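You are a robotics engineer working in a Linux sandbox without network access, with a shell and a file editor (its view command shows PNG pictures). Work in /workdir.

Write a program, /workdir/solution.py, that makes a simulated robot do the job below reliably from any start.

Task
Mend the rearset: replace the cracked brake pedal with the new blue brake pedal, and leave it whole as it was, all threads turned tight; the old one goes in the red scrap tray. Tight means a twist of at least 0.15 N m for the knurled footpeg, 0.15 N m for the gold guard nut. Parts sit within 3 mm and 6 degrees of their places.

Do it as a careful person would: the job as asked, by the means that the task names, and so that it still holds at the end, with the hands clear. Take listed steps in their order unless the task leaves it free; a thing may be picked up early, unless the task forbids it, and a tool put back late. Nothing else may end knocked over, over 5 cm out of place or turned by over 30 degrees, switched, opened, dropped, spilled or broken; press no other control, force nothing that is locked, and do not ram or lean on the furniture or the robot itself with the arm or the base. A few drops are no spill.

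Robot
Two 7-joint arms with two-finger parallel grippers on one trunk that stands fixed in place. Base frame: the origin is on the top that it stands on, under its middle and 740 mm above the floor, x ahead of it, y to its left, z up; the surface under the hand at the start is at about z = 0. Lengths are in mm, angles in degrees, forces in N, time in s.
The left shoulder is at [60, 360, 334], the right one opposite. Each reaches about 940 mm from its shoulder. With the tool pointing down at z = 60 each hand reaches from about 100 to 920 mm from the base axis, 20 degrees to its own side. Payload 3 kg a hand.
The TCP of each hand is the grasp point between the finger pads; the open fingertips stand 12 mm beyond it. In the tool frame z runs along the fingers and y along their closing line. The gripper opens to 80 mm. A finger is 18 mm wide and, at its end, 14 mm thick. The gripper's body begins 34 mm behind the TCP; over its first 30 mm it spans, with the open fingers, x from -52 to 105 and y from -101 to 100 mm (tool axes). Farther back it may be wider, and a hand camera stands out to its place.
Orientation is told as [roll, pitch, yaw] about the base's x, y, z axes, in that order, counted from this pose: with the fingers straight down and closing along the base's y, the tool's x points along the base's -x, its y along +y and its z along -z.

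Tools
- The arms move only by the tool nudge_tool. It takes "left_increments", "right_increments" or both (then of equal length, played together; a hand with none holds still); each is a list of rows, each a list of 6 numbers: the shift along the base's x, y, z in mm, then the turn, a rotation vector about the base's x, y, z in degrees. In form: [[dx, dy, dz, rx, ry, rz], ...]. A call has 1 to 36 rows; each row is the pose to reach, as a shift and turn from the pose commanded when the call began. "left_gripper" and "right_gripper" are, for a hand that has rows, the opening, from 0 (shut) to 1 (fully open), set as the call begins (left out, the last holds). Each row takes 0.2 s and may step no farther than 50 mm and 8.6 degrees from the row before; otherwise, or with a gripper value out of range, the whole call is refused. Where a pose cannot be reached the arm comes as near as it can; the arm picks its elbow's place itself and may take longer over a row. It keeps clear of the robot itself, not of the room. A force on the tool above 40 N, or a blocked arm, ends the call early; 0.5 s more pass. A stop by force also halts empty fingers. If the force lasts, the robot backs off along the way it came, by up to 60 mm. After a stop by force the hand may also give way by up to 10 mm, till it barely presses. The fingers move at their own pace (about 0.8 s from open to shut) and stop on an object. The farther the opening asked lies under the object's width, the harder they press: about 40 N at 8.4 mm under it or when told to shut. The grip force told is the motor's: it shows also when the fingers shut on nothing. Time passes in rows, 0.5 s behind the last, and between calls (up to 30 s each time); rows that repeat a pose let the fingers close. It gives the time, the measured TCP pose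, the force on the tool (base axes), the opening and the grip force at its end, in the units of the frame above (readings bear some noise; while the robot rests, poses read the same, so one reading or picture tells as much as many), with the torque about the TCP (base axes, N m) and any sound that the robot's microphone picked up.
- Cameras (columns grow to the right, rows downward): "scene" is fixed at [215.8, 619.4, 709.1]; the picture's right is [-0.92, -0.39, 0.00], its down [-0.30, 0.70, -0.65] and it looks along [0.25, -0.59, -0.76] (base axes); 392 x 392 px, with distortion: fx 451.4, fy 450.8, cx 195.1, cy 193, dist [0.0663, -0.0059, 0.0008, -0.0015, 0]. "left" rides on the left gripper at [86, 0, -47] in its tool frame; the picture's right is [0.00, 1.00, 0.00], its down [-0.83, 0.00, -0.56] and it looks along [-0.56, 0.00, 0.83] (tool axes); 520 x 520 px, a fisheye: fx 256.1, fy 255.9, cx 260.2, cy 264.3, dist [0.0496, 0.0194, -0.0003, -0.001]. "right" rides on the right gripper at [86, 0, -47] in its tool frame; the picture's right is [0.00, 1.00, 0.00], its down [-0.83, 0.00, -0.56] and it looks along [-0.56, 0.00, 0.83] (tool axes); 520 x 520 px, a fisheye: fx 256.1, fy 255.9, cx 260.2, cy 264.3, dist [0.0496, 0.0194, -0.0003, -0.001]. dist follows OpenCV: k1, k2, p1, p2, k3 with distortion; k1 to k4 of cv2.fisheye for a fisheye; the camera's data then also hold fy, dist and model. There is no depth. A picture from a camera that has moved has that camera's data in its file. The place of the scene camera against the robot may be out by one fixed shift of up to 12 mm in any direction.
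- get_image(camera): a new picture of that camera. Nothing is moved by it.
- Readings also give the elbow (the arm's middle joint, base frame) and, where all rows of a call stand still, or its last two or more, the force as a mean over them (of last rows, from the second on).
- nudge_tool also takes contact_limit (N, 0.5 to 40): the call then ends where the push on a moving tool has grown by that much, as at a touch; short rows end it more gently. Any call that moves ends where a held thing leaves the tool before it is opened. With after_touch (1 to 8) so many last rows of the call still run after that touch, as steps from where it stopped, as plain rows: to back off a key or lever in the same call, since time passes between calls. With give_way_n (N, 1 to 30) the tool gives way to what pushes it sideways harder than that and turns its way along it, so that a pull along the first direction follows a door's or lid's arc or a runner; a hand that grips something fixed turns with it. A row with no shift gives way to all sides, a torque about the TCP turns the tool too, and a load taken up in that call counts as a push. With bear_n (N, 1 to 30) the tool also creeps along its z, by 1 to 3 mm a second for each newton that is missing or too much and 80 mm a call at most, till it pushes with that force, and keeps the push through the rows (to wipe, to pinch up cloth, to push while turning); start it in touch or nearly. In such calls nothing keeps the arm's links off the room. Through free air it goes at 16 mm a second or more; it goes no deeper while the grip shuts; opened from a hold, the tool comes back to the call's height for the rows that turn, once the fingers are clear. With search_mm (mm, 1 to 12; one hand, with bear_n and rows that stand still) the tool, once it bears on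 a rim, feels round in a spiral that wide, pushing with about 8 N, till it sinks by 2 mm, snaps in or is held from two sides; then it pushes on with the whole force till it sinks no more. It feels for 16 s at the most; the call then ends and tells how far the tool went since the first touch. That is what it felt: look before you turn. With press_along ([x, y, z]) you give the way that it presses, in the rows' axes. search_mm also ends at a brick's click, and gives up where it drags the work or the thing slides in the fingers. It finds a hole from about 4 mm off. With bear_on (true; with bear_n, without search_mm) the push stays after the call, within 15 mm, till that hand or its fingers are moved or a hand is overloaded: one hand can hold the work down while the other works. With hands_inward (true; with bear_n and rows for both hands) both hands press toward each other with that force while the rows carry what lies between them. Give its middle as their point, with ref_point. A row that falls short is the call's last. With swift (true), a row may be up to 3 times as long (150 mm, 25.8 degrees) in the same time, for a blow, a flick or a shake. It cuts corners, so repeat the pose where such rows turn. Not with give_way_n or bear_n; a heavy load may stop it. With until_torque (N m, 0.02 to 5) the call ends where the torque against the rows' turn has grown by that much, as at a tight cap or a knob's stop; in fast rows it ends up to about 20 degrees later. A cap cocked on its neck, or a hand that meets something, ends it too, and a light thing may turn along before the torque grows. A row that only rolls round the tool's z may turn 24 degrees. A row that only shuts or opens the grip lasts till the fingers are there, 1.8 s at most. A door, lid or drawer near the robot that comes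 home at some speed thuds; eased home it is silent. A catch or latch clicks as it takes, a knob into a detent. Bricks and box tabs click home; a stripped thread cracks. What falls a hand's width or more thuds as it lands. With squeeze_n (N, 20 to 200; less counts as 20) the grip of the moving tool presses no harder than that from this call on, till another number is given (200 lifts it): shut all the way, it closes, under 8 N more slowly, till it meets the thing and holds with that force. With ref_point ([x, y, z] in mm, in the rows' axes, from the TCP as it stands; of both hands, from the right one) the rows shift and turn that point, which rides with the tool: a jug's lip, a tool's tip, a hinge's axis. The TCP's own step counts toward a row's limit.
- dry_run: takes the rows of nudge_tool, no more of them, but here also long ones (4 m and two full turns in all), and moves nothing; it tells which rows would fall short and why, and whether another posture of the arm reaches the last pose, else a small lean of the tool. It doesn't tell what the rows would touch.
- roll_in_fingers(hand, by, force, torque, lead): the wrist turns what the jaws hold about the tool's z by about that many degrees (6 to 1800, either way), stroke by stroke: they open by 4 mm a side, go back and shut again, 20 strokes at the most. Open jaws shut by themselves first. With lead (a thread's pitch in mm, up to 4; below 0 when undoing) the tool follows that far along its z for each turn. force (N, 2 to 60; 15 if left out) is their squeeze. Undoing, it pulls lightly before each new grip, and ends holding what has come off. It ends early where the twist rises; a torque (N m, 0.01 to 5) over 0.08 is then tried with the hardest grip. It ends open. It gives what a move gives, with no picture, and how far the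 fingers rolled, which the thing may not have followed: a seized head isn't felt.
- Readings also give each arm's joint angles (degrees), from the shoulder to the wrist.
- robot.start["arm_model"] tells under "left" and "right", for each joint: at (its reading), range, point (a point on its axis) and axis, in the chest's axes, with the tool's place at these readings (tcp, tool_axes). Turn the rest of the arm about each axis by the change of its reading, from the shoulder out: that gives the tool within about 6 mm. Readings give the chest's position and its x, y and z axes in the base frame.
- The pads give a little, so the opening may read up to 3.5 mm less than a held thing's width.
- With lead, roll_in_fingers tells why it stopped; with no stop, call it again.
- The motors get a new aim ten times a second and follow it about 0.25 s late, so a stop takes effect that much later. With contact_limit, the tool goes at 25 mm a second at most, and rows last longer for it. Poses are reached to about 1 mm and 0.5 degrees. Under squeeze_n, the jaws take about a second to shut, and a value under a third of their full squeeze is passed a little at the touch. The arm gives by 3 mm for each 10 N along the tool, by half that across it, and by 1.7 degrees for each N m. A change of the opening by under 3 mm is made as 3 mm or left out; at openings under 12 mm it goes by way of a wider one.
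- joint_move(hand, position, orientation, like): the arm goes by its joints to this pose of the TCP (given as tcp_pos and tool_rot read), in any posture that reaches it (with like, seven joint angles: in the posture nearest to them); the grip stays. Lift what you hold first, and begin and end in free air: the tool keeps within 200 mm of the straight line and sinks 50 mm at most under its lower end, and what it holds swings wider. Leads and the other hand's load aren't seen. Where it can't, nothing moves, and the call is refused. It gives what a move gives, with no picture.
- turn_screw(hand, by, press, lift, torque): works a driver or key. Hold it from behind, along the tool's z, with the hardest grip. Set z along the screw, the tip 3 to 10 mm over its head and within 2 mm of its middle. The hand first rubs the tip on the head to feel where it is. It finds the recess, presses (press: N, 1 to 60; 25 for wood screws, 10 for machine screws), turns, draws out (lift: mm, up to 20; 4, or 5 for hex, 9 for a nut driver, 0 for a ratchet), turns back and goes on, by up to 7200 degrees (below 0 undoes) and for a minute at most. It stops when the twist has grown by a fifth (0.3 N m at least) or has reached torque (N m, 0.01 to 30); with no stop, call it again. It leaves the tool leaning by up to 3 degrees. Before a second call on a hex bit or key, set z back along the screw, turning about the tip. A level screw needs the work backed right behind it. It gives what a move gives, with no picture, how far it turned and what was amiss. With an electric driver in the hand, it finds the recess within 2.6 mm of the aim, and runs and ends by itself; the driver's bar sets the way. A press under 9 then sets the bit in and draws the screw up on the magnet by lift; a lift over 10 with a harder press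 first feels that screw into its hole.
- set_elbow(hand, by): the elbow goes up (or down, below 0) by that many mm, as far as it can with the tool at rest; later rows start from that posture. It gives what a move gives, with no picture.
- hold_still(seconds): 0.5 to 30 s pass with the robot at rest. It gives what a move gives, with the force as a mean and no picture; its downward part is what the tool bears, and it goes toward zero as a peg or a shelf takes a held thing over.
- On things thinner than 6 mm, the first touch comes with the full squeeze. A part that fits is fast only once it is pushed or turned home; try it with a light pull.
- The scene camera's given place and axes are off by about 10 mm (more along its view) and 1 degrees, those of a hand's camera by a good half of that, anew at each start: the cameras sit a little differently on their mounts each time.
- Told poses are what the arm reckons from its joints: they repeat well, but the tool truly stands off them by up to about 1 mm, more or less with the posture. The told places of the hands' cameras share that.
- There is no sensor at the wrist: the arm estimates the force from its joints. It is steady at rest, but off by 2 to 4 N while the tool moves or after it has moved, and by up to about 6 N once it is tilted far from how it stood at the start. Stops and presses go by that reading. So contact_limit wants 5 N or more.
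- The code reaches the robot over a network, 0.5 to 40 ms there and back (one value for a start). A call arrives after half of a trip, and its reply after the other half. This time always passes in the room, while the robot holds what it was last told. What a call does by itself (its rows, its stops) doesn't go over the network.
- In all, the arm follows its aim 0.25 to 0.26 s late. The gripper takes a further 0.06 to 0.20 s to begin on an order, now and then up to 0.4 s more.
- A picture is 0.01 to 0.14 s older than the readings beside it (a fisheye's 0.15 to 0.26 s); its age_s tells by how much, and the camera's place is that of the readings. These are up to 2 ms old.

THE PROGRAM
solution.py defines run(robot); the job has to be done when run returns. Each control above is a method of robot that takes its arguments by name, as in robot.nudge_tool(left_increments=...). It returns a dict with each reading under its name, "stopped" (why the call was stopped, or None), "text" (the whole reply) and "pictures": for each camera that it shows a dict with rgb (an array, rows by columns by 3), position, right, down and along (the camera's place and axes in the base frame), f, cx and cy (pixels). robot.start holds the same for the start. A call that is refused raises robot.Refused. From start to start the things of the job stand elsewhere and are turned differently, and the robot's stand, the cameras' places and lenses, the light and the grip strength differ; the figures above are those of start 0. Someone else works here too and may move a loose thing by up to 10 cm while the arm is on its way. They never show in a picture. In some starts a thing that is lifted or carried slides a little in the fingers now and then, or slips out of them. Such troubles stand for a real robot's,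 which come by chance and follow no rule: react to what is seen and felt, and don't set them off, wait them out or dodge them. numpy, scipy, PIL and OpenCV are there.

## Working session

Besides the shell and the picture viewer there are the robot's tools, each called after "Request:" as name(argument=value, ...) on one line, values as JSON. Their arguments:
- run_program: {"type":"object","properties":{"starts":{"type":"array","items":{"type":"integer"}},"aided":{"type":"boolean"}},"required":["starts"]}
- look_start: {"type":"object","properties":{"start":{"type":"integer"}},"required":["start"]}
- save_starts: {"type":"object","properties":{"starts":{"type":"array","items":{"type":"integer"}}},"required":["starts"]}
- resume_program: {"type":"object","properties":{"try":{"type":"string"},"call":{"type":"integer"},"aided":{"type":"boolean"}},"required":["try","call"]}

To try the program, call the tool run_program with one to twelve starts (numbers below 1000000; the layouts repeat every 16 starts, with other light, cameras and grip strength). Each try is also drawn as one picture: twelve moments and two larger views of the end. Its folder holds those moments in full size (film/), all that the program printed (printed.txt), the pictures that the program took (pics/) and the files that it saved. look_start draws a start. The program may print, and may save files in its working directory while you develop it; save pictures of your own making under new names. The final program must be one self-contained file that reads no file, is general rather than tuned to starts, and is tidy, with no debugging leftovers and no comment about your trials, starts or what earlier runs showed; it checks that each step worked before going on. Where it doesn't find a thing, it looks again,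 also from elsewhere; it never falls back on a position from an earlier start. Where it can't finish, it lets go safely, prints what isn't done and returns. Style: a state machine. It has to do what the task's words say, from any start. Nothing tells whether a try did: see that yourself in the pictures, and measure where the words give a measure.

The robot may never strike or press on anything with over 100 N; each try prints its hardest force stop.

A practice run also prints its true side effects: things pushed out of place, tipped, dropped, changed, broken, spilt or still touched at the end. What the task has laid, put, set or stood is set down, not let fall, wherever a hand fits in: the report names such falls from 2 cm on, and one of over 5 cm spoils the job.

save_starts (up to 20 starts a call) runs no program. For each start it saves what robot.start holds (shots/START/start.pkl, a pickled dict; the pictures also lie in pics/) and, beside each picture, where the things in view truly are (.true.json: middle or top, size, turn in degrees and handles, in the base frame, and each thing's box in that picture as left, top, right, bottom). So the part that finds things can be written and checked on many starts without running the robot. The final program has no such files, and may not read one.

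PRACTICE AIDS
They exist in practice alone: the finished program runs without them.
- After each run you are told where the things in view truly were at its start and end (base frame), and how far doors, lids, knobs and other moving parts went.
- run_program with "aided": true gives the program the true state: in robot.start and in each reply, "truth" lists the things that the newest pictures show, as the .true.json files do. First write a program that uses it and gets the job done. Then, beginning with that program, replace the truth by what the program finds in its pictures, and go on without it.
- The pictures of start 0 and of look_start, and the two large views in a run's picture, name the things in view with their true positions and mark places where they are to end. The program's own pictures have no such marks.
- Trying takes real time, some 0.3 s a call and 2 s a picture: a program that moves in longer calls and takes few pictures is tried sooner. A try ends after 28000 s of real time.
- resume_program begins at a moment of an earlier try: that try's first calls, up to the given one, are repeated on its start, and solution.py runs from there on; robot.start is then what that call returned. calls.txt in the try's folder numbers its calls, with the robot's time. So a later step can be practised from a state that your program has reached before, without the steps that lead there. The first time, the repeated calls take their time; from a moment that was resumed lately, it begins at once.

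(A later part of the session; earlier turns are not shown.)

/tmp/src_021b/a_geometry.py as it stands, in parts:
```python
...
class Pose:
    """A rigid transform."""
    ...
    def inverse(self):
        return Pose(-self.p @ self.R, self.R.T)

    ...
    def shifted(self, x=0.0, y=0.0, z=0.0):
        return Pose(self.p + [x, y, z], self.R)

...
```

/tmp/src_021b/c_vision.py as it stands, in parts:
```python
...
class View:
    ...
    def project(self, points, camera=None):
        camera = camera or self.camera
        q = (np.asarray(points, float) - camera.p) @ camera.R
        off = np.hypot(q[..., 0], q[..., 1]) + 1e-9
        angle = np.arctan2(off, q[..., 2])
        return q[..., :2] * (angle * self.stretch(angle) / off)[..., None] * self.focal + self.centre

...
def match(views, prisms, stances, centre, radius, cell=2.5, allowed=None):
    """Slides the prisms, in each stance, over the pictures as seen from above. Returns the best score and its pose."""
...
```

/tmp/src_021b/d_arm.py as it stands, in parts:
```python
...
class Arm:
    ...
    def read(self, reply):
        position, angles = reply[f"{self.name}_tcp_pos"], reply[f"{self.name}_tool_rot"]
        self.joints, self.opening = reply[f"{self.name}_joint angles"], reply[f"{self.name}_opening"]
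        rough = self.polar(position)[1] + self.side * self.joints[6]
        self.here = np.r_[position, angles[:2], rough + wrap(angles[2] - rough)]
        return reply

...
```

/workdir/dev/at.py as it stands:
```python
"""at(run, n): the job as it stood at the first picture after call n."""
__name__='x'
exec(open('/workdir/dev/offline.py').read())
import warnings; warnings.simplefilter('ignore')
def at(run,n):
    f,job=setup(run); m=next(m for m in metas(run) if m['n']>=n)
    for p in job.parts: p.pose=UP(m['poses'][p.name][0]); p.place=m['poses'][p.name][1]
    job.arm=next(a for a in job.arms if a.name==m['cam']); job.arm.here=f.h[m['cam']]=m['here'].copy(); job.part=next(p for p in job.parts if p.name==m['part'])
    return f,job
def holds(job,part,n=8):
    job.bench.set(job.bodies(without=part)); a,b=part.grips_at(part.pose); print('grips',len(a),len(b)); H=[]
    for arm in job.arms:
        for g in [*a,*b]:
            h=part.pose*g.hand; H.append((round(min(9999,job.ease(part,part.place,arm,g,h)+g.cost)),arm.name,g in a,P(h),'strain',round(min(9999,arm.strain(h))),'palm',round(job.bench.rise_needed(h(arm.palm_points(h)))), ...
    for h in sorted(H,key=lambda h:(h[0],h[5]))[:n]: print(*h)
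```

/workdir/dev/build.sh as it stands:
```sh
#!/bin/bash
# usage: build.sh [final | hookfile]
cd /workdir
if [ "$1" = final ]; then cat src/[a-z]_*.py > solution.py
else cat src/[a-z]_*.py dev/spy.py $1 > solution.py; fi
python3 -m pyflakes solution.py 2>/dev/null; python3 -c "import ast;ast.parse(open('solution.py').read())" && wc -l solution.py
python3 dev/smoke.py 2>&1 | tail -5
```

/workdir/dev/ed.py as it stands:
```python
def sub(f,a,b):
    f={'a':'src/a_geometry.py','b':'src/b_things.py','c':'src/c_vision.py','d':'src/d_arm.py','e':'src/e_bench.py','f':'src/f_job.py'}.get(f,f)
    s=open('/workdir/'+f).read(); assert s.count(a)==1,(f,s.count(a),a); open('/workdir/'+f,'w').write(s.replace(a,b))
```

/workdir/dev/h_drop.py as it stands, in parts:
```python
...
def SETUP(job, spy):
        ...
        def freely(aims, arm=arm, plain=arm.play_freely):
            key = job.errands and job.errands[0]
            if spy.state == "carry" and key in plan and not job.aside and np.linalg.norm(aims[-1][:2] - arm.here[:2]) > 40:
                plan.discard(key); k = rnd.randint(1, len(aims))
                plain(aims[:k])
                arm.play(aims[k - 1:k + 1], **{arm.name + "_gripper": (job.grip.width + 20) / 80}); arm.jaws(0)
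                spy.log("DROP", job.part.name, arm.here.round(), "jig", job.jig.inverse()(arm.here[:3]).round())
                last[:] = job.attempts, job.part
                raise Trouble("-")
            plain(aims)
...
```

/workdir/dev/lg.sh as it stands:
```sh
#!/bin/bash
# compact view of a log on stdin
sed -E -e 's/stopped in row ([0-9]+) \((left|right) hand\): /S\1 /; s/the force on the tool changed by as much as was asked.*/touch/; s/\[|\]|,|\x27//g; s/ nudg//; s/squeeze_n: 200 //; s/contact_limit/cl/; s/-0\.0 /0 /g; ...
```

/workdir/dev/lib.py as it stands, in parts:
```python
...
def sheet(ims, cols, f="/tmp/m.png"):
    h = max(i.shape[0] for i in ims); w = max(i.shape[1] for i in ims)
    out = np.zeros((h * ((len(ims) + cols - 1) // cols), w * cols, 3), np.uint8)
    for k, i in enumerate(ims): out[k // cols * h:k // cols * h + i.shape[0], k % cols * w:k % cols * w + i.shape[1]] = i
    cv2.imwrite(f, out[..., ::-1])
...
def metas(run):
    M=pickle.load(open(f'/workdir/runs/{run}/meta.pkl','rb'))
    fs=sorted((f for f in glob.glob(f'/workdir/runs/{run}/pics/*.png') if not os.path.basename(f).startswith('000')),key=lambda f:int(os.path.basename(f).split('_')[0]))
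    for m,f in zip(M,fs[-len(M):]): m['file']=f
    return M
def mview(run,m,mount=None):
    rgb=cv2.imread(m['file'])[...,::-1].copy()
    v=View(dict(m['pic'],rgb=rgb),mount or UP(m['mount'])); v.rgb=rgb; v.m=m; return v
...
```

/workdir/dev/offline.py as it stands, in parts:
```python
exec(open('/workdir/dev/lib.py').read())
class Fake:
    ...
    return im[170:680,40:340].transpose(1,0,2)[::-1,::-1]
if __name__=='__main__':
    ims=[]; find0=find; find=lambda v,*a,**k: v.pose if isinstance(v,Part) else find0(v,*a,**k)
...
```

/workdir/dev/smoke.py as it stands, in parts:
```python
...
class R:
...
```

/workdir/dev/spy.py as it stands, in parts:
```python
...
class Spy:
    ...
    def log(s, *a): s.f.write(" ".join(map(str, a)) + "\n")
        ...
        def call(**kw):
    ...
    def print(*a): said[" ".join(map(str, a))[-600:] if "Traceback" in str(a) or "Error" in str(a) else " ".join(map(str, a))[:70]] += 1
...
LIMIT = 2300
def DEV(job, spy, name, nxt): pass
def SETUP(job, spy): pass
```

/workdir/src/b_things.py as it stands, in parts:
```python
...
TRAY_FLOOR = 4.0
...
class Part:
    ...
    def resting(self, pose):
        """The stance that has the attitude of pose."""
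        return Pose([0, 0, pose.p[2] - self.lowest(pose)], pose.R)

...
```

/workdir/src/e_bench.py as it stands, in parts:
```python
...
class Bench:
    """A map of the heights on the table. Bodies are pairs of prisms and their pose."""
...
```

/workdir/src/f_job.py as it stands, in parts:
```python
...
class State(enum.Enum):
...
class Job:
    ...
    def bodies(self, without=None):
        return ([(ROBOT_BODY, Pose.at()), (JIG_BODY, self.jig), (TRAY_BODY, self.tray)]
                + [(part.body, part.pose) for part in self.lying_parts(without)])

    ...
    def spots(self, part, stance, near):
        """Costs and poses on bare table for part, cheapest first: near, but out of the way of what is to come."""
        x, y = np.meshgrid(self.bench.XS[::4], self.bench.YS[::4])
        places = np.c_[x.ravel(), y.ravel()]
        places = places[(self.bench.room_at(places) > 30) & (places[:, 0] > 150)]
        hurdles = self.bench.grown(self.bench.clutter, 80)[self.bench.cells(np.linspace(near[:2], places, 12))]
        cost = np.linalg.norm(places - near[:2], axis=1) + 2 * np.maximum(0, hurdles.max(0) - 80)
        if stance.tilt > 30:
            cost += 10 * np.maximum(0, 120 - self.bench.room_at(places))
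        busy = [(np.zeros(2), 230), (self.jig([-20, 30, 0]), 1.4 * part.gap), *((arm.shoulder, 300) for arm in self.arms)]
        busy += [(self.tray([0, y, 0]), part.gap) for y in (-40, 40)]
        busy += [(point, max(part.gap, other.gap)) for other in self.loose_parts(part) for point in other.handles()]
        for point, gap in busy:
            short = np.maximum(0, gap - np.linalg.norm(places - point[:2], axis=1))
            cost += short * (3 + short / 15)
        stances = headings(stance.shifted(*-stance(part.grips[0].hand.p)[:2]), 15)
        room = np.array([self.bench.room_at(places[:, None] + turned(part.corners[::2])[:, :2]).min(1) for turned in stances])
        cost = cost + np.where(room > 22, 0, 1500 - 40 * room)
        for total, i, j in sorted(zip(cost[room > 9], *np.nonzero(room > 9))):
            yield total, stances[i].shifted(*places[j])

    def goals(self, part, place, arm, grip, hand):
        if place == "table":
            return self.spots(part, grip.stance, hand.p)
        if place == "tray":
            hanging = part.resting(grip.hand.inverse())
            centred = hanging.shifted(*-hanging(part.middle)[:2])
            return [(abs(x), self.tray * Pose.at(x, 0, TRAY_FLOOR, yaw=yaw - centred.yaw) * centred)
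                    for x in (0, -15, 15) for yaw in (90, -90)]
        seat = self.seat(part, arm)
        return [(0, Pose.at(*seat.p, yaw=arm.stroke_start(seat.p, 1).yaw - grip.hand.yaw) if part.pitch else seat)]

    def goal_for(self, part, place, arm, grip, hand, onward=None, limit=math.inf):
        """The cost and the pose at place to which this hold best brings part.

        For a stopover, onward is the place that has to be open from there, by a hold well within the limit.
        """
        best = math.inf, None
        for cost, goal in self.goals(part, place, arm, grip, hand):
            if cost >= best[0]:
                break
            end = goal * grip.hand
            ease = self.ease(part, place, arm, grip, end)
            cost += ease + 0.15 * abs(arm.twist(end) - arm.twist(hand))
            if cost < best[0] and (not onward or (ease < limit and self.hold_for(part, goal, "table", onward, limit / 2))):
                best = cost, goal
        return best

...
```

View /tmp/m.png

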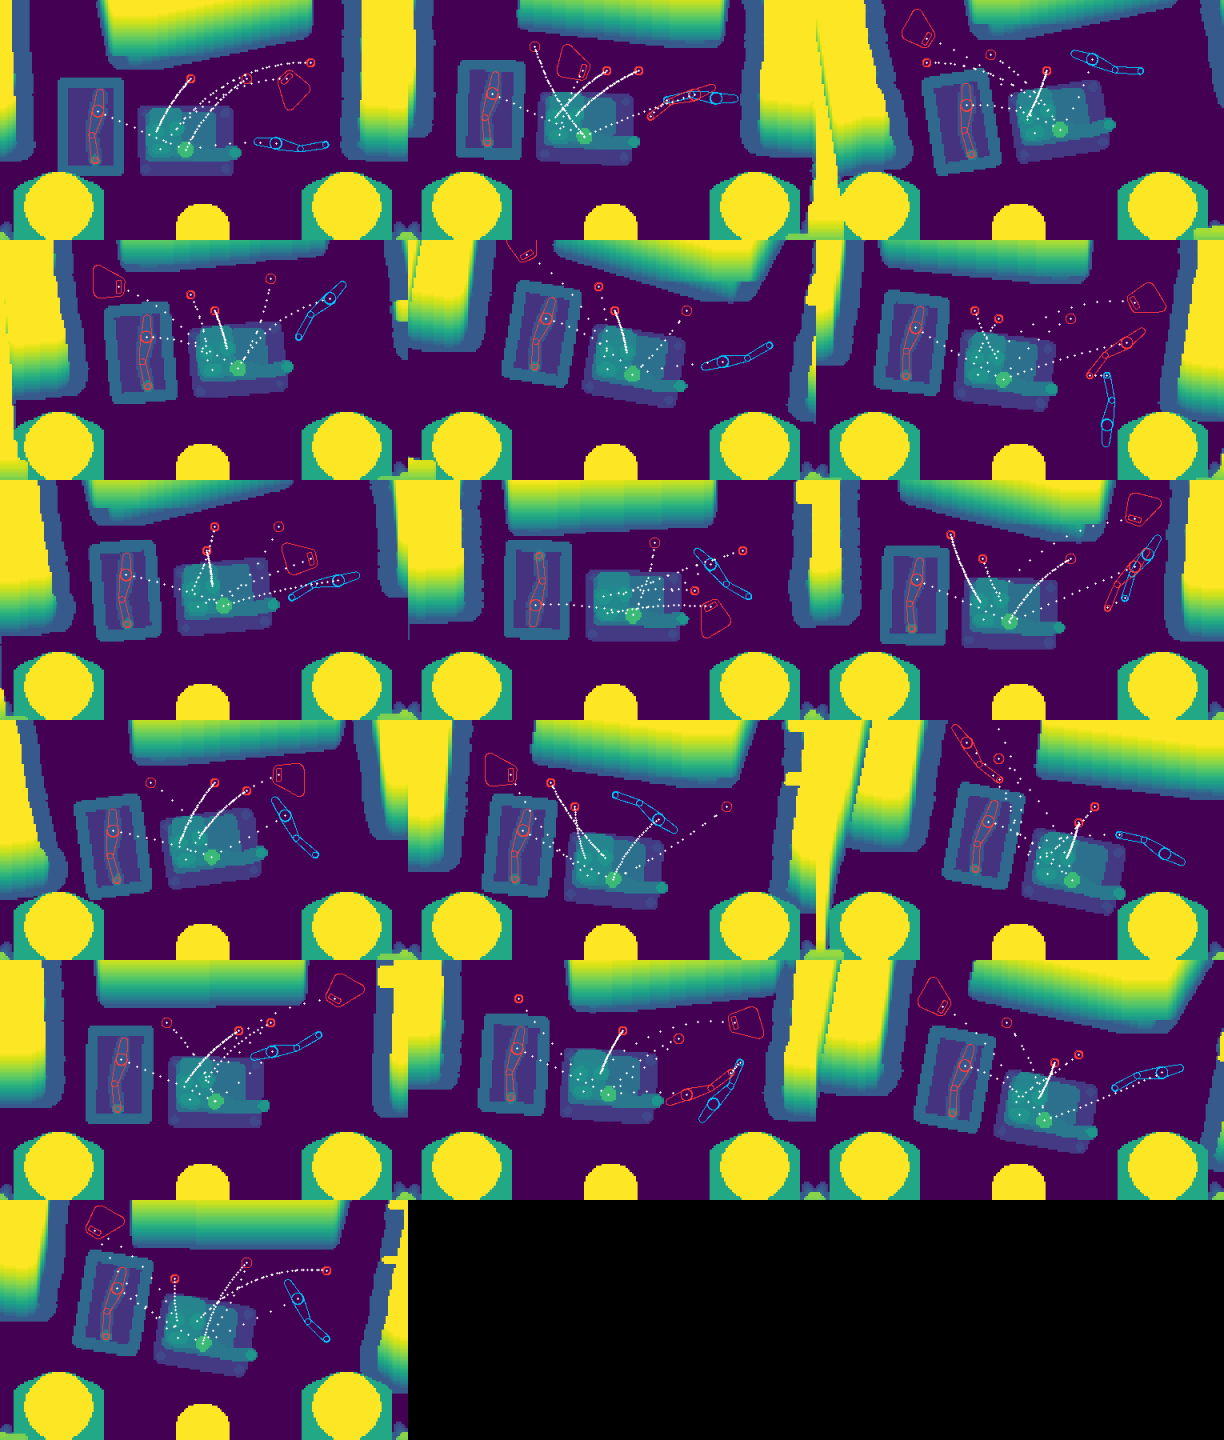

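```bash
cd /workdir; python3 - <<'E'
exec(open('dev/ed.py').read())
sub('f','''            hanging = part.resting(grip.hand.inverse())
            centred = hanging.shifted(*-hanging(part.middle)[:2])
            return [(abs(x), self.tray * Pose.at(x, 0, TRAY_FLOOR, yaw=yaw - centred.yaw) * centred)
                    for x in (0, -15, 15) for yaw in (90, -90)]
''','''            stances = [stance.shifted(*-stance(part.middle)[:2]) for stance in (grip.stance, part.resting(grip.hand.inverse()))]
            return [(abs(x) + 4 * stance(part.middle)[2], self.tray * Pose.at(x, 0, TRAY_FLOOR, yaw=yaw - stance.yaw) * stance)
                    for x in (0, -15, 15) for yaw in (90, -90) for stance in stances]
''')
sub('f','''        for cost, goal in self.goals(part, place, arm, grip, hand):
''','''        for cost, goal in sorted(self.goals(part, place, arm, grip, hand), key=first):
''')
sub('f','''        for total, i, j in sorted(zip(cost[room > 9], *np.nonzero(room > 9))):
            yield total, stances[i].shifted(*places[j])
''','''        return [(cost[i, j], stances[i].shifted(*places[j])) for i, j in np.argwhere(room > 9)]
''')
sub('f','for part, cheapest first: near,','for part: near,')
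E
sed -n 31,45p dev/lib.py
cat > dev/mkresume.py <<'E'
"""mkresume.py run call: writes dev/h_resume.py that restores the job as of that call."""
import sys,base64,zlib,re
run,n=sys.argv[1],int(sys.argv[2])
exec(open('/workdir/dev/at.py').read())
f,job=at(run,n); M=lambda p:(p.p.tolist(),p.R.tolist())
d=dict(cal=[(M(a.mount),M(a.jig)) for a in job.arms],tray=M(job.tray),parts=[(M(p.pose),p.place) for p in job.parts],clutter=job.bench.clutter.astype(np.uint16).tobytes(),arm=job.arms.index(job.arm))
k=job.parts.index(job.part); k=k if job.new.place!='jig' or k==5 else 9-k
open('/workdir/dev/h_resume.py','w').write('''
def SETUP(job, spy):
    import base64, zlib
    global LIMIT
    d = _pk.loads(zlib.decompress(base64.b64decode(%r))); spy.t = spy.start.get("time_s", 0); LIMIT = spy.t + %s
    for a, (m, j) in zip(job.arms, d["cal"]): a.mount, a.jig = Pose(m[0], np.array(m[1])), Pose(j[0], np.array(j[1]))
    for p, (m, place) in zip(job.parts, d["parts"]): p.pose, p.place = Pose(m[0], np.array(m[1])), place
    job.jig, job.tray, job.arm = job.arms[1].jig, Pose(d["tray"][0], np.array(d["tray"][1])), job.arms[d["arm"]]
    job.bench = Bench([], job.bodies()); job.bench.clutter = np.frombuffer(d["clutter"], np.uint16).reshape(job.bench.clutter.shape).astype(float)
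    job.errands = job.errands[%d:]; job.survey = lambda: State.PLAN
'''%(base64.b64encode(zlib.compress(pickle.dumps(d))),sys.argv[3],k))
E
python3 dev/mkresume.py 023_start25 287 330; dev/build.sh dev/h_resume.py; sed -n 285,289p runs/023_start25/calls.txt | cut -c1-100
```

```text
    v=View(dict(m['pic'],rgb=rgb),mount or UP(m['mount'])); v.rgb=rgb; v.m=m; return v
def cal(run):
    out={}
    for l in open(f'/workdir/runs/{run}/log.txt'):
        if l.startswith('   cal'):
            n=l.split()[1]; a,b=eval(l[l.index('['):].replace('] [','],[')); out[n]=(UP(a),UP(b))
    return out
1545 solution.py
smoke ok
285 568.0 s nudge_tool
286 569.1 s nudge_tool
287 570.4 s nudge_tool
288 571.4 s nudge_tool
289 573.3 s nudge_toolTraceback (most recent call last):
  File "/workdir/dev/mkresume.py", line 5, in <module>
    f,job=at(run,n); M=lambda p:(p.p.tolist(),p.R.tolist())
          ~~^^^^^^^
  File "<string>", line 6, in at
  File "<string>", line 32, in setup
  File "<string>", line 34, in cal
FileNotFoundError: [Errno 2] No such file or directory: '/workdir/runs/<function run at 0x7f6bd5d16700>/log.txt'
cat: dev/h_resume.py: No such file or directory
```

```bash
cd /workdir; sed -i 's/^f,job=at(run,n)/f,job=at(sys.argv[1],int(sys.argv[2]))/' dev/mkresume.py; python3 dev/mkresume.py 023_start25 287 330 && dev/build.sh dev/h_resume.py
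```

```text
1555 solution.py
smoke ok
```

Request:
resume_program(try="023_start25", call=287, aided=true)

```text
start 25: the program ran to its end; ended at 966 s after 172 calls; force stops 0; side effects: none; picture: runs/024_start25/film.png
truly, at the start (base frame, mm): blue brake pedal middle [258.0, -330.0, 23.0], turned 71.0 degrees; heel guard middle [214.0, -89.0, 64.0], turned -102.0 degrees; knurled footpeg middle [176.0, -133.0, 87.0], turned -102.0 degrees; gold guard nut middle [237.0, -70.0, 66.0], turned -102.0 degrees; gold guard nut middle [232.0, -120.0, 66.0], turned -102.0 degrees; cracked brake pedal middle [164.0, -170.0, 53.0], turned -102.0 degrees; red scrap tray top [285.0, 90.0, 4.0], turned -102.0 degrees; awning degreaser can middle [662.0, 255.0, 107.0], turned -102.0 degrees; awning silicone spray can middle [463.0, -684.0, 107.0], turned -102.0 degrees; rearset leaflet middle [503.0, -306.0, 133.0], turned -98.0 degrees; awning copper paste tin middle [345.0, -664.0, 34.0], turned -102.0 degrees; steel drip pan middle [292.0, -648.0, 10.0], turned -102.0 degrees; red scrap tray middle [285.0, 90.0, 15.0], turned -102.0 degrees; steel drip pan middle [491.0, 291.0, 10.0], turned -102.0 degrees
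truly, at the end (base frame, mm): blue brake pedal middle [164.0, -170.0, 52.0], turned -102.0 degrees; heel guard middle [215.0, -88.0, 64.0], turned -102.0 degrees; knurled footpeg middle [480.0, 50.0, 40.0], turned -32.0 degrees; gold guard nut middle [361.0, -189.0, 8.0], turned -22.0 degrees; gold guard nut middle [232.0, -120.0, 67.0], turned -29.0 degrees; cracked brake pedal middle [286.0, 86.0, 27.0], turned 170.0 degrees; red scrap tray top [285.0, 90.0, 4.0], turned -102.0 degrees; red scrap tray middle [285.0, 90.0, 15.0], turned -102.0 degrees; rearset leaflet middle [503.0, -306.0, 133.0], turned -98.0 degrees; awning silicone spray can middle [463.0, -684.0, 107.0], turned -102.0 degrees; awning copper paste tin middle [345.0, -664.0, 34.0], turned -102.0 degrees; steel drip pan middle [292.0, -648.0, 10.0], turned -102.0 degrees
dev stop
```

```bash
cd /workdir; cp -r src /tmp/src_024; python3 - <<'E'
exec(open('dev/ed.py').read())
sub('dev/h_drop.py','''and np.linalg.norm(aims[-1][:2] - arm.here[:2]) > 40:''','''and (np.linalg.norm(aims[-1][:2] - arm.here[:2]) > 40 or rnd.random() < 0.25):''')
E
dev/build.sh dev/h_drop.py
```

```text
1574 solution.py
smoke ok
```

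Request:
run_program(starts=[0,2,3,5,8,12], aided=true)

```text
start 0: the program ran to its end; ended at 1219 s after 717 calls; force stops 0; side effects: rs worn was dropped, not set down; picture: runs/025_start0/film.png
truly, at the start (base frame, mm): blue brake pedal middle [283.0, -316.0, 23.0], turned -67.0 degrees; heel guard middle [277.0, -8.0, 64.0], turned -100.0 degrees; knurled footpeg middle [241.0, -54.0, 87.0], turned -100.0 degrees; gold guard nut middle [299.0, 11.0, 66.0], turned -100.0 degrees; gold guard nut middle [296.0, -39.0, 66.0], turned -100.0 degrees; cracked brake pedal middle [230.0, -91.0, 53.0], turned -100.0 degrees; red scrap tray top [342.0, 172.0, 4.0], turned -100.0 degrees; awning degreaser can middle [714.0, 349.0, 107.0], turned -100.0 degrees; awning silicone spray can middle [545.0, -596.0, 107.0], turned -100.0 degrees; steel drip pan middle [542.0, 380.0, 10.0], turned -100.0 degrees; rearset leaflet middle [573.0, -127.0, 133.0], turned -107.0 degrees; awning copper paste tin middle [426.0, -580.0, 34.0], turned -100.0 degrees; red scrap tray middle [342.0, 172.0, 15.0], turned -100.0 degrees
truly, at the end (base frame, mm): blue brake pedal middle [230.0, -91.0, 52.0], turned -100.0 degrees; heel guard middle [588.0, 211.0, 10.0], turned -60.0 degrees; knurled footpeg middle [400.0, -190.0, 40.0], turned -65.0 degrees; gold guard nut middle [459.0, 31.0, 8.0], turned -19.0 degrees; gold guard nut middle [400.0, -10.0, 8.0], turned 158.0 degrees; cracked brake pedal middle [341.0, 181.0, 20.0], turned 141.0 degrees; red scrap tray top [342.0, 175.0, 4.0], turned -100.0 degrees; red scrap tray middle [342.0, 175.0, 15.0], turned -100.0 degrees; rearset leaflet middle [573.0, -127.0, 133.0], turned -107.0 degrees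; awning silicone spray can middle [545.0, -596.0, 107.0], turned -100.0 degrees; awning copper paste tin middle [426.0, -580.0, 34.0], turned -100.0 degrees; steel drip pan middle [373.0, -565.0, 10.0], turned -100.0 degrees
lift: guard nut 1 is stuck x3 | grasp: fingers met something above cracked pedal x3

start 2: the program ran to its end; ended at 2357 s after 1321 calls; force stops 0; side effects: rs worn was dropped, not set down; picture: runs/025_start2/film.png
truly, at the start (base frame, mm): blue brake pedal middle [314.0, -302.0, 23.0], turned 114.0 degrees; heel guard middle [286.0, 1.0, 64.0], turned -85.0 degrees; knurled footpeg middle [263.0, -52.0, 87.0], turned -85.0 degrees; gold guard nut middle [302.0, 26.0, 66.0], turned -85.0 degrees; gold guard nut middle [313.0, -23.0, 66.0], turned -85.0 degrees; cracked brake pedal middle [262.0, -91.0, 53.0], turned -85.0 degrees; red scrap tray top [301.0, 193.0, 4.0], turned -85.0 degrees; awning silicone spray can middle [700.0, -494.0, 107.0], turned -85.0 degrees; rearset leaflet middle [606.0, 44.0, 133.0], turned -76.0 degrees; awning degreaser can middle [613.0, 462.0, 107.0], turned -85.0 degrees; awning copper paste tin middle [581.0, -510.0, 34.0], turned -85.0 degrees; steel drip pan middle [526.0, -510.0, 10.0], turned -85.0 degrees
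truly, at the end (base frame, mm): blue brake pedal middle [447.0, -243.0, 23.0], turned -62.0 degrees; heel guard middle [289.0, -223.0, 5.0], turned -148.0 degrees; knurled footpeg middle [581.0, -350.0, 40.0], turned -74.0 degrees; gold guard nut middle [446.0, -318.0, 8.0], turned 152.0 degrees; gold guard nut middle [401.0, -11.0, 8.0], turned -22.0 degrees; cracked brake pedal middle [301.0, 192.0, 27.0], turned -174.0 degrees; red scrap tray top [301.0, 193.0, 4.0], turned -85.0 degrees; red scrap tray middle [301.0, 193.0, 15.0], turned -85.0 degrees; steel drip pan middle [439.0, 446.0, 10.0], turned -85.0 degrees; rearset leaflet middle [606.0, 44.0, 133.0], turned -76.0 degrees; awning degreaser can middle [613.0, 462.0, 107.0], turned -85.0 degrees; awning copper paste tin middle [581.0, -510.0, 34.0], turned -85.0 degrees; awning silicone spray can middle [700.0, -494.0, 107.0], turned -85.0 degrees
carry: guard nut 1 has left fingers | grasp: jaws shut to 0.0 mm on heel guard x2 | grasp: jaws shut to 53.8 mm on heel guard | FAILED heel guard | grasp: fingers met something above guard nut 1 | search: cracked pedal is not to be seen x8 | dev stop

start 3: the program ran to its end; ended at 2050 s after 1187 calls; force stops 0; side effects: none; picture: runs/025_start3/film.png
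truly, at the start (base frame, mm): blue brake pedal middle [338.0, -277.0, 23.0], turned -127.0 degrees; heel guard middle [267.0, -5.0, 64.0], turned -91.0 degrees; knurled footpeg middle [239.0, -56.0, 87.0], turned -91.0 degrees; gold guard nut middle [286.0, 17.0, 66.0], turned -91.0 degrees; gold guard nut middle [291.0, -33.0, 66.0], turned -91.0 degrees; cracked brake pedal middle [234.0, -94.0, 53.0], turned -91.0 degrees; red scrap tray top [302.0, 183.0, 4.0], turned -91.0 degrees; rearset leaflet middle [548.0, 3.0, 133.0], turned -87.0 degrees; awning silicone spray can middle [627.0, -542.0, 107.0], turned -91.0 degrees; awning copper paste tin middle [507.0, -545.0, 34.0], turned -91.0 degrees; awning degreaser can middle [641.0, 418.0, 107.0], turned -91.0 degrees; steel drip pan middle [452.0, -539.0, 10.0], turned -91.0 degrees
truly, at the end (base frame, mm): blue brake pedal middle [234.0, -95.0, 52.0], turned -91.0 degrees; heel guard middle [175.0, -185.0, 5.0], turned -3.0 degrees; knurled footpeg middle [371.0, -100.0, 12.0], turned -169.0 degrees; gold guard nut middle [561.0, -371.0, 8.0], turned 48.0 degrees; gold guard nut middle [401.0, -170.0, 8.0], turned -22.0 degrees; cracked brake pedal middle [304.0, 183.0, 27.0], turned -1.0 degrees; red scrap tray middle [302.0, 183.0, 15.0], turned -91.0 degrees; rearset leaflet middle [548.0, 3.0, 133.0], turned -87.0 degrees; awning silicone spray can middle [627.0, -542.0, 107.0], turned -91.0 degrees; awning copper paste tin middle [507.0, -545.0, 34.0], turned -91.0 degrees; steel drip pan middle [452.0, -539.0, 10.0], turned -91.0 degrees
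grasp: left arm can't reach its aim | shove: no hand can get at footpeg | grasp: jaws shut to 0.0 mm on footpeg x2 | search: footpeg is not to be seen | search: left arm can't reach its aim | FAILED footpeg | grasp: fingers met something above guard nut 1 x2 | carry: right arm stopped in row 13 (right hand): held thing le | grasp: jaws shut to 0.0 mm on heel guard x2 | carry: left arm stopped in row 4 (left hand): held thing left  | shove: no hand can get at heel guard x2 | FAILED heel guard | shove: no hand can get at blue pedal

start 5: the program ran to its end; ended at 1443 s after 820 calls; force stops 0; side effects: none; picture: runs/025_start5/film.png
truly, at the start (base frame, mm): blue brake pedal middle [359.0, -304.0, 23.0], turned 156.0 degrees; heel guard middle [252.0, 73.0, 64.0], turned -92.0 degrees; knurled footpeg middle [222.0, 23.0, 87.0], turned -92.0 degrees; gold guard nut middle [271.0, 95.0, 66.0], turned -92.0 degrees; gold guard nut middle [275.0, 45.0, 66.0], turned -92.0 degrees; cracked brake pedal middle [217.0, -15.0, 53.0], turned -92.0 degrees; red scrap tray top [291.0, 261.0, 4.0], turned -92.0 degrees; rearset leaflet middle [563.0, 24.0, 133.0], turned -104.0 degrees; awning degreaser can middle [635.0, 488.0, 107.0], turned -92.0 degrees; awning silicone spray can middle [599.0, -472.0, 107.0], turned -92.0 degrees; red scrap tray middle [291.0, 261.0, 15.0], turned -92.0 degrees
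truly, at the end (base frame, mm): blue brake pedal middle [253.0, -157.0, 15.0], turned -163.0 degrees; heel guard middle [341.0, -251.0, 10.0], turned 165.0 degrees; knurled footpeg middle [345.0, -28.0, 12.0], turned 167.0 degrees; gold guard nut middle [458.0, 77.0, 10.0], turned -175.0 degrees; gold guard nut middle [380.0, -71.0, 8.0], turned 97.0 degrees; cracked brake pedal middle [298.0, 244.0, 19.0], turned -2.0 degrees; red scrap tray top [302.0, 260.0, 4.0], turned -92.0 degrees; steel drip pan middle [424.0, -465.0, 10.0], turned -92.0 degrees; awning copper paste tin middle [479.0, -472.0, 34.0], turned -92.0 degrees; awning silicone spray can middle [599.0, -472.0, 107.0], turned -92.0 degrees; rearset leaflet middle [563.0, 24.0, 133.0], turned -104.0 degrees
shove: no hand can get at footpeg x7 | FAILED footpeg | shove: no hand can get at guard nut 1 x7 | FAILED guard nut 1 | grasp: fingers met something above cracked pedal | carry: left arm stopped in row 3 (left hand): held thing left  | FAILED blue pedal

start 8: the program ran to its end; ended at 1379 s after 794 calls; force stops 0; side effects: none; picture: runs/025_start8/film.png
truly, at the start (base frame, mm): blue brake pedal middle [402.0, -293.0, 23.0], turned 145.0 degrees; heel guard middle [279.0, -35.0, 64.0], turned -85.0 degrees; knurled footpeg middle [256.0, -89.0, 87.0], turned -85.0 degrees; gold guard nut middle [295.0, -11.0, 66.0], turned -85.0 degrees; gold guard nut middle [305.0, -60.0, 66.0], turned -85.0 degrees; cracked brake pedal middle [255.0, -127.0, 53.0], turned -85.0 degrees; red scrap tray top [293.0, 156.0, 4.0], turned -85.0 degrees; rearset leaflet middle [615.0, -43.0, 133.0], turned -84.0 degrees; awning silicone spray can middle [694.0, -530.0, 107.0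], turned -85.0 degrees; awning copper paste tin middle [575.0, -546.0, 34.0], turned -85.0 degrees; awning degreaser can middle [604.0, 426.0, 107.0], turned -85.0 degrees; steel drip pan middle [520.0, -546.0, 10.0], turned -85.0 degrees; red scrap tray middle [293.0, 156.0, 15.0], turned -85.0 degrees
truly, at the end (base frame, mm): blue brake pedal middle [255.0, -128.0, 52.0], turned -85.0 degrees; heel guard middle [367.0, -42.0, 8.0], turned -30.0 degrees; knurled footpeg middle [481.0, -171.0, 40.0], turned 93.0 degrees; gold guard nut middle [362.0, -409.0, 8.0], turned -156.0 degrees; gold guard nut middle [460.0, 51.0, 8.0], turned -22.0 degrees; cracked brake pedal middle [290.0, 166.0, 27.0], turned 6.0 degrees; red scrap tray top [296.0, 160.0, 4.0], turned -84.0 degrees; red scrap tray middle [296.0, 160.0, 15.0], turned -84.0 degrees; rearset leaflet middle [616.0, -43.0, 133.0], turned -84.0 degrees; awning silicone spray can middle [694.0, -530.0, 107.0], turned -85.0 degrees; awning copper paste tin middle [575.0, -546.0, 34.0], turned -85.0 degrees; steel drip pan middle [520.0, -546.0, 10.0], turned -85.0 degrees
grasp: jaws shut to 0.0 mm on heel guard x2 | shove: no hand can get at heel guard x3 | FAILED heel guard | grasp: jaws shut to 0.0 mm on guard nut 1

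start 12: the program ran to its end; ended at 2202 s after 2248 calls; force stops 0; side effects: none; picture: runs/025_start12/film.png
truly, at the start (base frame, mm): blue brake pedal middle [247.0, -279.0, 23.0], turned -29.0 degrees; heel guard middle [272.0, 55.0, 64.0], turned -94.0 degrees; knurled footpeg middle [240.0, 6.0, 87.0], turned -94.0 degrees; gold guard nut middle [292.0, 76.0, 66.0], turned -94.0 degrees; gold guard nut middle [294.0, 26.0, 66.0], turned -94.0 degrees; cracked brake pedal middle [233.0, -32.0, 53.0], turned -94.0 degrees; red scrap tray top [318.0, 241.0, 4.0], turned -94.0 degrees; rearset leaflet middle [562.0, -144.0, 133.0], turned -84.0 degrees; awning silicone spray can middle [598.0, -502.0, 107.0], turned -94.0 degrees; awning copper paste tin middle [478.0, -498.0, 34.0], turned -94.0 degrees; awning degreaser can middle [670.0, 455.0, 107.0], turned -94.0 degrees; steel drip pan middle [424.0, -489.0, 10.0], turned -94.0 degrees; red scrap tray middle [318.0, 241.0, 15.0], turned -94.0 degrees; steel drip pan middle [496.0, 468.0, 10.0], turned -94.0 degrees
truly, at the end (base frame, mm): blue brake pedal middle [247.0, -279.0, 23.0], turned -29.0 degrees; heel guard middle [272.0, 55.0, 64.0], turned -94.0 degrees; knurled footpeg middle [383.0, -170.0, 40.0], turned 143.0 degrees; gold guard nut middle [292.0, 76.0, 66.0], turned -94.0 degrees; gold guard nut middle [294.0, 26.0, 66.0], turned -94.0 degrees; cracked brake pedal middle [233.0, -32.0, 53.0], turned -94.0 degrees; red scrap tray top [318.0, 241.0, 4.0], turned -94.0 degrees; awning silicone spray can middle [598.0, -502.0, 107.0], turned -94.0 degrees; awning degreaser can middle [670.0, 455.0, 107.0], turned -94.0 degrees; awning copper paste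 tin middle [478.0, -498.0, 34.0], turned -94.0 degrees; steel drip pan middle [424.0, -489.0, 10.0], turned -94.0 degrees; steel drip pan middle [496.0, 468.0, 10.0], turned -94.0 degrees
grasp: left arm can't reach its aim | plan: left arm can't reach its aim x681 | FAILED footpeg | dev stop
```

```bash
cd /workdir; cat > dev/story.py <<'E'
import sys,re,math
for run in sys.argv[1:]:
    print('\n==',run,end=''); st=None; on=False; lastT=None; n=0; prev=None
    for i,l in enumerate(open('/workdir/runs/%s/log.txt'%run)):
        out=None
        if l.startswith('DROP'): print('\n%d'%i,re.sub(r'\s+',' ',l.split('[')[0][5:]+'z'+l.split('[')[1].split()[2]),end=' '); on=True
        elif re.match(r'[A-Z]+ .*t=',l): st=l.split()[0]; out='SHOVE' if st=='SHOVE' else None
        elif l.startswith('FAILED'): out='FAILED'
        elif l.startswith('TROUBLE') and l[8]!='-': out='<'+l[8:].strip().replace('the ','')[:22]+'>'
        elif l.startswith('   =') and on:
            v=[eval(x) for x in re.findall(r'\[.*?\]',l)]; w=l.split(' pose')[0].split()
            if st=='SEARCH': out='%s(%s)'%(w[-1][:3],','.join('%.0f'%x for x in v[0]))
            if st=='PLAN': out=w[1][0].upper()+w[-2][:2]+('a' if 'aside' in l else '')
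            if st=='CARRY': out='>'+l.split()[-3][:2]
        if out and on and out!=prev: print(out,end=' '); prev=out
E
python3 dev/story.py 025_start{0,2,3,5,8} | sed -E 's/ (SHOVE <no hand can get at [a-z]+> [a-z]+\([-0-9,]+\) [A-Za-z0-9]+ ){2,}/ NOHAND.. /'; python3 dev/story.py 025_start12 | cut -c1-400; grep -n -m2 -B3 "TROUBLE the left" runs/025_start12/log.txt | dev/lg.sh 290
```

```text
== 025_start0
108 footpeg z141. Lfo ast(397,-9,12,-77,90,0) Lfoa >ta ast(410,-256,12,-152,90,0) Lfo >ta Lfo 
227 footpeg z140. tab(401,-190,0,0,0,43) Lfo >ta L1 
359 guard nut 1 z98. ast(351,11,26,-175,6,177) L1a SHOVE ast(350,11,26,-169,6,-162) L1a SHOVE ast(351,8,7,-4,-7,-56) L1a >ta L1 
491 guard nut 1 z106. ast(299,11,83,-178,3,-166) L1 <guard nut 1 is stuck> ast(299,11,83,-179,0,-162) L1 <guard nut 1 is stuck> ast(299,10,83,176,4,-159) L1 <guard nut 1 is stuck> jig(301,11,65,2,-7,-16) L1 >ta L1 >ta L2 >ta Lgu 
842 heel guard z149. tab(494,148,0,0,0,-68) Lgua >ta Lgu 
927 heel guard z98. tab(523,187,0,0,0,-27) Lgu >ta Lpe 
1014 cracked pedal z125. ast(356,137,33,92,-3,141) Rpe <fingers met something > ast(357,136,29,91,-6,141) Rpe <fingers met something > ast(356,137,28,93,-6,141) Rpe <fingers met something > tra(354,139,28,94,-5,140) Lpe 
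1140 blue pedal z127. tab(273,-282,0,0,0,-67) Lpe >ji Lpe 
== 025_start2
108 footpeg z130. Lfo tab(479,-150,0,0,0,9) Lfo 
149 footpeg z140. tab(412,-130,0,0,0,57) Lfo >ta L1 
278 guard nut 1 z98. tab(474,81,0,0,0,-21) L1a <guard nut 1 has left f> L1a ast(415,-280,5,-13,53,16) L1 >ta R1 
431 guard nut 1 z105. tab(437,-247,0,0,0,-21) R1 >ta R2 >ta Rgu 
612 heel guard z111. ast(408,-205,20,-166,0,-17) Rgu Rfo >ta Rgu <jaws shut to 0.0 mm on> Rgu ast(412,-243,20,-166,0,-32) Rgu R1 Rgu Lpea >ta Lgua >ta ast(338,-266,20,-166,0,-153) Rgu <jaws shut to 0.0 mm on> Rgu ast(318,-241,20,-166,0,-147) Rgu <jaws shut to 53.8 mm o> FAILED R1 <fingers met something > tab(446,-317,0,0,0,-9) Rpe 
902 cracked pedal z137. <cracked pedal is not t> Lpe <cracked pedal is not t> Rpe <cracked pedal is not t> Lpe <cracked pedal is not t> Lpe <cracked pedal is not t> Lpe <cracked pedal is not t> Lpe <cracked pedal is not t> Rpe <cracked pedal is not t> 
== 025_start3
107 footpeg z130. Lfo ast(257,-371,7,28,-0,-4) Lfoa <left arm can't reach i> ast(579,-75,78,-10,-82,6) Lfoa SHOVE <no hand can get at foo> ast(257,-373,6,25,6,-6) Lfo Lpe >ta Lfoa <jaws shut to 0.0 mm on> Lfoa <footpeg is not to be s> Rfoa ast(259,-370,9,25,4,-3) Rfoa <jaws shut to 0.0 mm on> Rfoa <left arm can't reach i> FAILED L1 
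558 guard nut 1 z139. tab(398,-110,0,0,0,-11) L1 <fingers met something > R1 
635 guard nut 1 z140. ast(411,-77,14,-180,0,-176) R1a <right arm stopped in r> R1a ast(574,-384,11,58,90,0) R1a >ta ast(507,-402,11,-121,90,0) R1 <fingers met something > ast(507,-402,11,-121,90,0) R1a >ta ast(520,-404,11,-93,90,0) R1 >ta tab(555,-385,0,0,0,49) R1 >ta L2 >ta Lgu 
1073 heel guard z141. jig(243,8,55,-0,-1,-91) Lgu >ta Lgu 
1150 heel guard z141. ast(162,-72,8,8,16,-155) Lgu <jaws shut to 0.0 mm on> Lgu ast(192,-88,28,-158,-1,-93) Lgua <left arm stopped in ro> Lgua ast(162,-23,25,-164,-14,-12) Lgua SHOVE ast(149,-120,25,-159,-0,-23) Rgua <jaws shut to 0.0 mm on> Rgua ast(145,-157,20,-166,0,-20) Lgua SHOVE ast(163,-164,20,-166,0,-2) Lgua NOHAND.. Rpe 
1389 cracked pedal z136. ast(255,-39,44,-24,16,-72) Lpe >tr Lpe 
1475 blue pedal z126. ast(266,-79,48,-94,21,-70) Lpea SHOVE <no hand can get at blu> ast(268,-79,48,-87,23,-69) Lpea >ta ast(222,-382,15,-90,6,15) Lpea >ta ast(511,-383,15,-90,6,119) Rpea >ta ast(280,-385,15,-90,6,-0) Rpe >ta tab(399,-291,0,0,0,-0) Lpe >ji Lpe 
== 025_start5
108 footpeg z130. Rfo tab(-16,107,0,0,0,1) Rfoa SHOVE <no hand can get at foo> Rfoa SHOVE <no hand can get at foo> Rfoa SHOVE <no hand can get at foo> Rfoa SHOVE <no hand can get at foo> Rfoa SHOVE <no hand can get at foo> Rfoa SHOVE <no hand can get at foo> Rfoa SHOVE <no hand can get at foo> FAILED R1 
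308 guard nut 1 z139. ast(458,71,11,-95,90,0) R1a NOHAND.. R2 >ta Rgu 
607 heel guard z142. ast(347,-38,28,-13,-7,-131) Rgu >ta Rgu 
692 heel guard z142. ast(289,-76,10,-4,6,-120) Rgu >ta Rgu >ta Rpe 
814 cracked pedal z136. ast(228,12,43,-89,21,-97) Lpe <fingers met something > ast(229,12,44,-90,21,-98) Lpea >ta ast(192,-240,15,-90,6,32) Lpe >tr Lpea >ta Lpe 
1021 blue pedal z180. tab(304,-110,0,0,0,-172) Lpea <left arm stopped in ro> Lpea ast(295,-136,15,-90,6,-170) Lpe Lgu Lpea SHOVE ast(294,-137,15,-90,6,-170) Lpea SHOVE ast(294,-136,15,-90,6,-170) Lpea SHOVE ast(292,-137,20,-92,10,-171) Lpea SHOVE ast(294,-137,15,-90,6,-170) Lpea SHOVE ast(294,-137,15,-90,6,-171) Lpea SHOVE ast(294,-137,15,-90,6,-170) Lpea SHOVE ast(294,-137,15,-90,6,-170) Lpea SHOVE ast(294,-137,15,-90,6,-171) Lpea SHOVE ast(294,-137,15,-90,6,-170) FAILED Lgu >ta Lgu 
== 025_start8
107 footpeg z131. Lfo ast(278,-113,24,-4,2,0) Lfo >ta Lfo 
233 footpeg z138. tab(472,-168,0,0,0,58) Lfo >ta L1 
364 guard nut 1 z98. ast(353,48,9,-97,63,-171) L1a SHOVE ast(408,32,11,47,90,0) L1a SHOVE ast(420,57,11,60,90,0) L1a SHOVE tab(404,66,0,0,0,-21) L1 
486 guard nut 1 z106. tab(303,44,0,0,0,-4) R1a >ta R1 >ta L2 >ta Lgu 
722 heel guard z102. tab(437,114,0,0,0,-11) Lgu 
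765 heel guard z111. ast(334,-3,13,-0,4,-85) Lgu L1 Lgua <jaws shut to 0.0 mm on> Lgua ast(370,23,19,-174,-0,-23) Rgua <jaws shut to 0.0 mm on> Rgua ast(368,-16,19,-175,0,-30) Rgua NOHAND.. R1 <jaws shut to 0.0 mm on> R1 ast(424,-7,9,-83,61,178) R1a SHOVE ast(383,44,6,-32,58,-1) R1 >ta tab(361,-409,0,0,0,-10) Rpe 
1034 cracked pedal z136. ast(256,-88,40,8,11,-84) Lpe >tr Rpe 
1129 blue pedal z136. tab(370,-219,0,0,0,-164) Lpea >ta Lpe >ji Lpe 
== 025_start12
107 footpeg z130. Lfo ast(302,-81,8,3,1,40) Lfo >ta Lfo 
201 footpeg z140. ast(373,-182,12,149,90,0) Lfoa >ta ast(409,-236,12,-152,90,0) Lfo >ta Lfo <left arm can't reach i> FAILED <left arm can't reach i> 
302- T footpeg 383 -170 40 143 tilt 0 0 80 inhand -57.3 -0.6 -74. 158.1
303-GRASP footpeg t=356
304- 217 357 L 6x-8.3 1.2 0 8.8 31.5 0.2 -> 390.5 -171 133.1 -0.9 -32.1 -14.8 F 0.3 1.1 -0.5 op 40.7 j 86 46 -23 85 163 -33 -110 {left hand out of reach approached as fa: row 1 (row 1: joint 5 6 at its end (1 is at the shoulder); short by 2 mm and 6 degree}
305:TROUBLE the left arm cant reach its aim
--
309- T footpeg 383 -170 40 143 tilt 0 0 80 inhand -63.2 -0.9 -86.9 158
310-PLAN footpeg t=358
311- 219 359 L 8x0 0 282.8 0 0 0 -> 390.5 -168.1 157.9 -1.7 -32.7 -14.9 F 0.6 0.6 0 op 40.7 j 86 43 -23 87 161 -33 -110 {left hand out of reach approached as fa: row 1 (row 1: joint 5 6 at its end (1 is at the shoulder); short by 30 mm and 0 degre}
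312:TROUBLE the left arm cant reach its aim
```

```bash
cd /workdir; cat > dev/show.py <<'E'
"""show.py run:logline:key[:skip] ... crops round the true place of a thing in the first picture after that log line"""
exec(open('/workdir/dev/lib.py').read())
def pics_after(run,line):
    L=open('/workdir/runs/%s/log.txt'%run).readlines()[line:]; M={m['n']:m for m in metas(run)}
    return [M[int(l.split()[0])] for l in L if ' PIC ' in l]
def crop(run,m,key,box=110,scale=3,cls=None):
    v=mview(run,m); T=[t for t in m['truth'] or [] if key in t['name'] and 'centre' in t]
    T=sorted(T,key=lambda t:np.linalg.norm(np.array(t['centre'][:2])-m['here'][:2]))
    c=np.clip(v.project(T[0]['centre']),box/2,520-box/2) if T else np.array([260,260]); x,y=(c-box/2).astype(int)
    im=v.rgb if cls is None else np.uint8(np.dstack([v.classes[k] for k in cls])*255)
    out=cv2.resize(im[y:y+box,x:x+box],None,fx=scale,fy=scale,interpolation=cv2.INTER_CUBIC)[::-1,::-1].copy()
    cv2.putText(out,'%s %d %s'%(run[9:],m['n'],'' if T else 'none'),(3,14),0,.5,(255,255,0),1); return out
if __name__=='__main__':
    ims=[]
    for a in sys.argv[1:]:
        r,line,key,ks,*box=a.split(':'); M=pics_after(r,int(line)); box=int(box[0]) if box else 150
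        ims+=[crop(r,M[int(k)],key,box,300/box) for k in ks.split(',')]
    sheet(ims,4)
E
python3 dev/show.py 025_start3:107:footpeg:0,2,3 025_start5:108:footpeg:0,2 025_start2:902:cracked:0,2,3:240 025_start2:612:heel:2:200 025_start8:765:heel:1,5:200 025_start5:1021:blue:12:260
```

```text
(no output)
```

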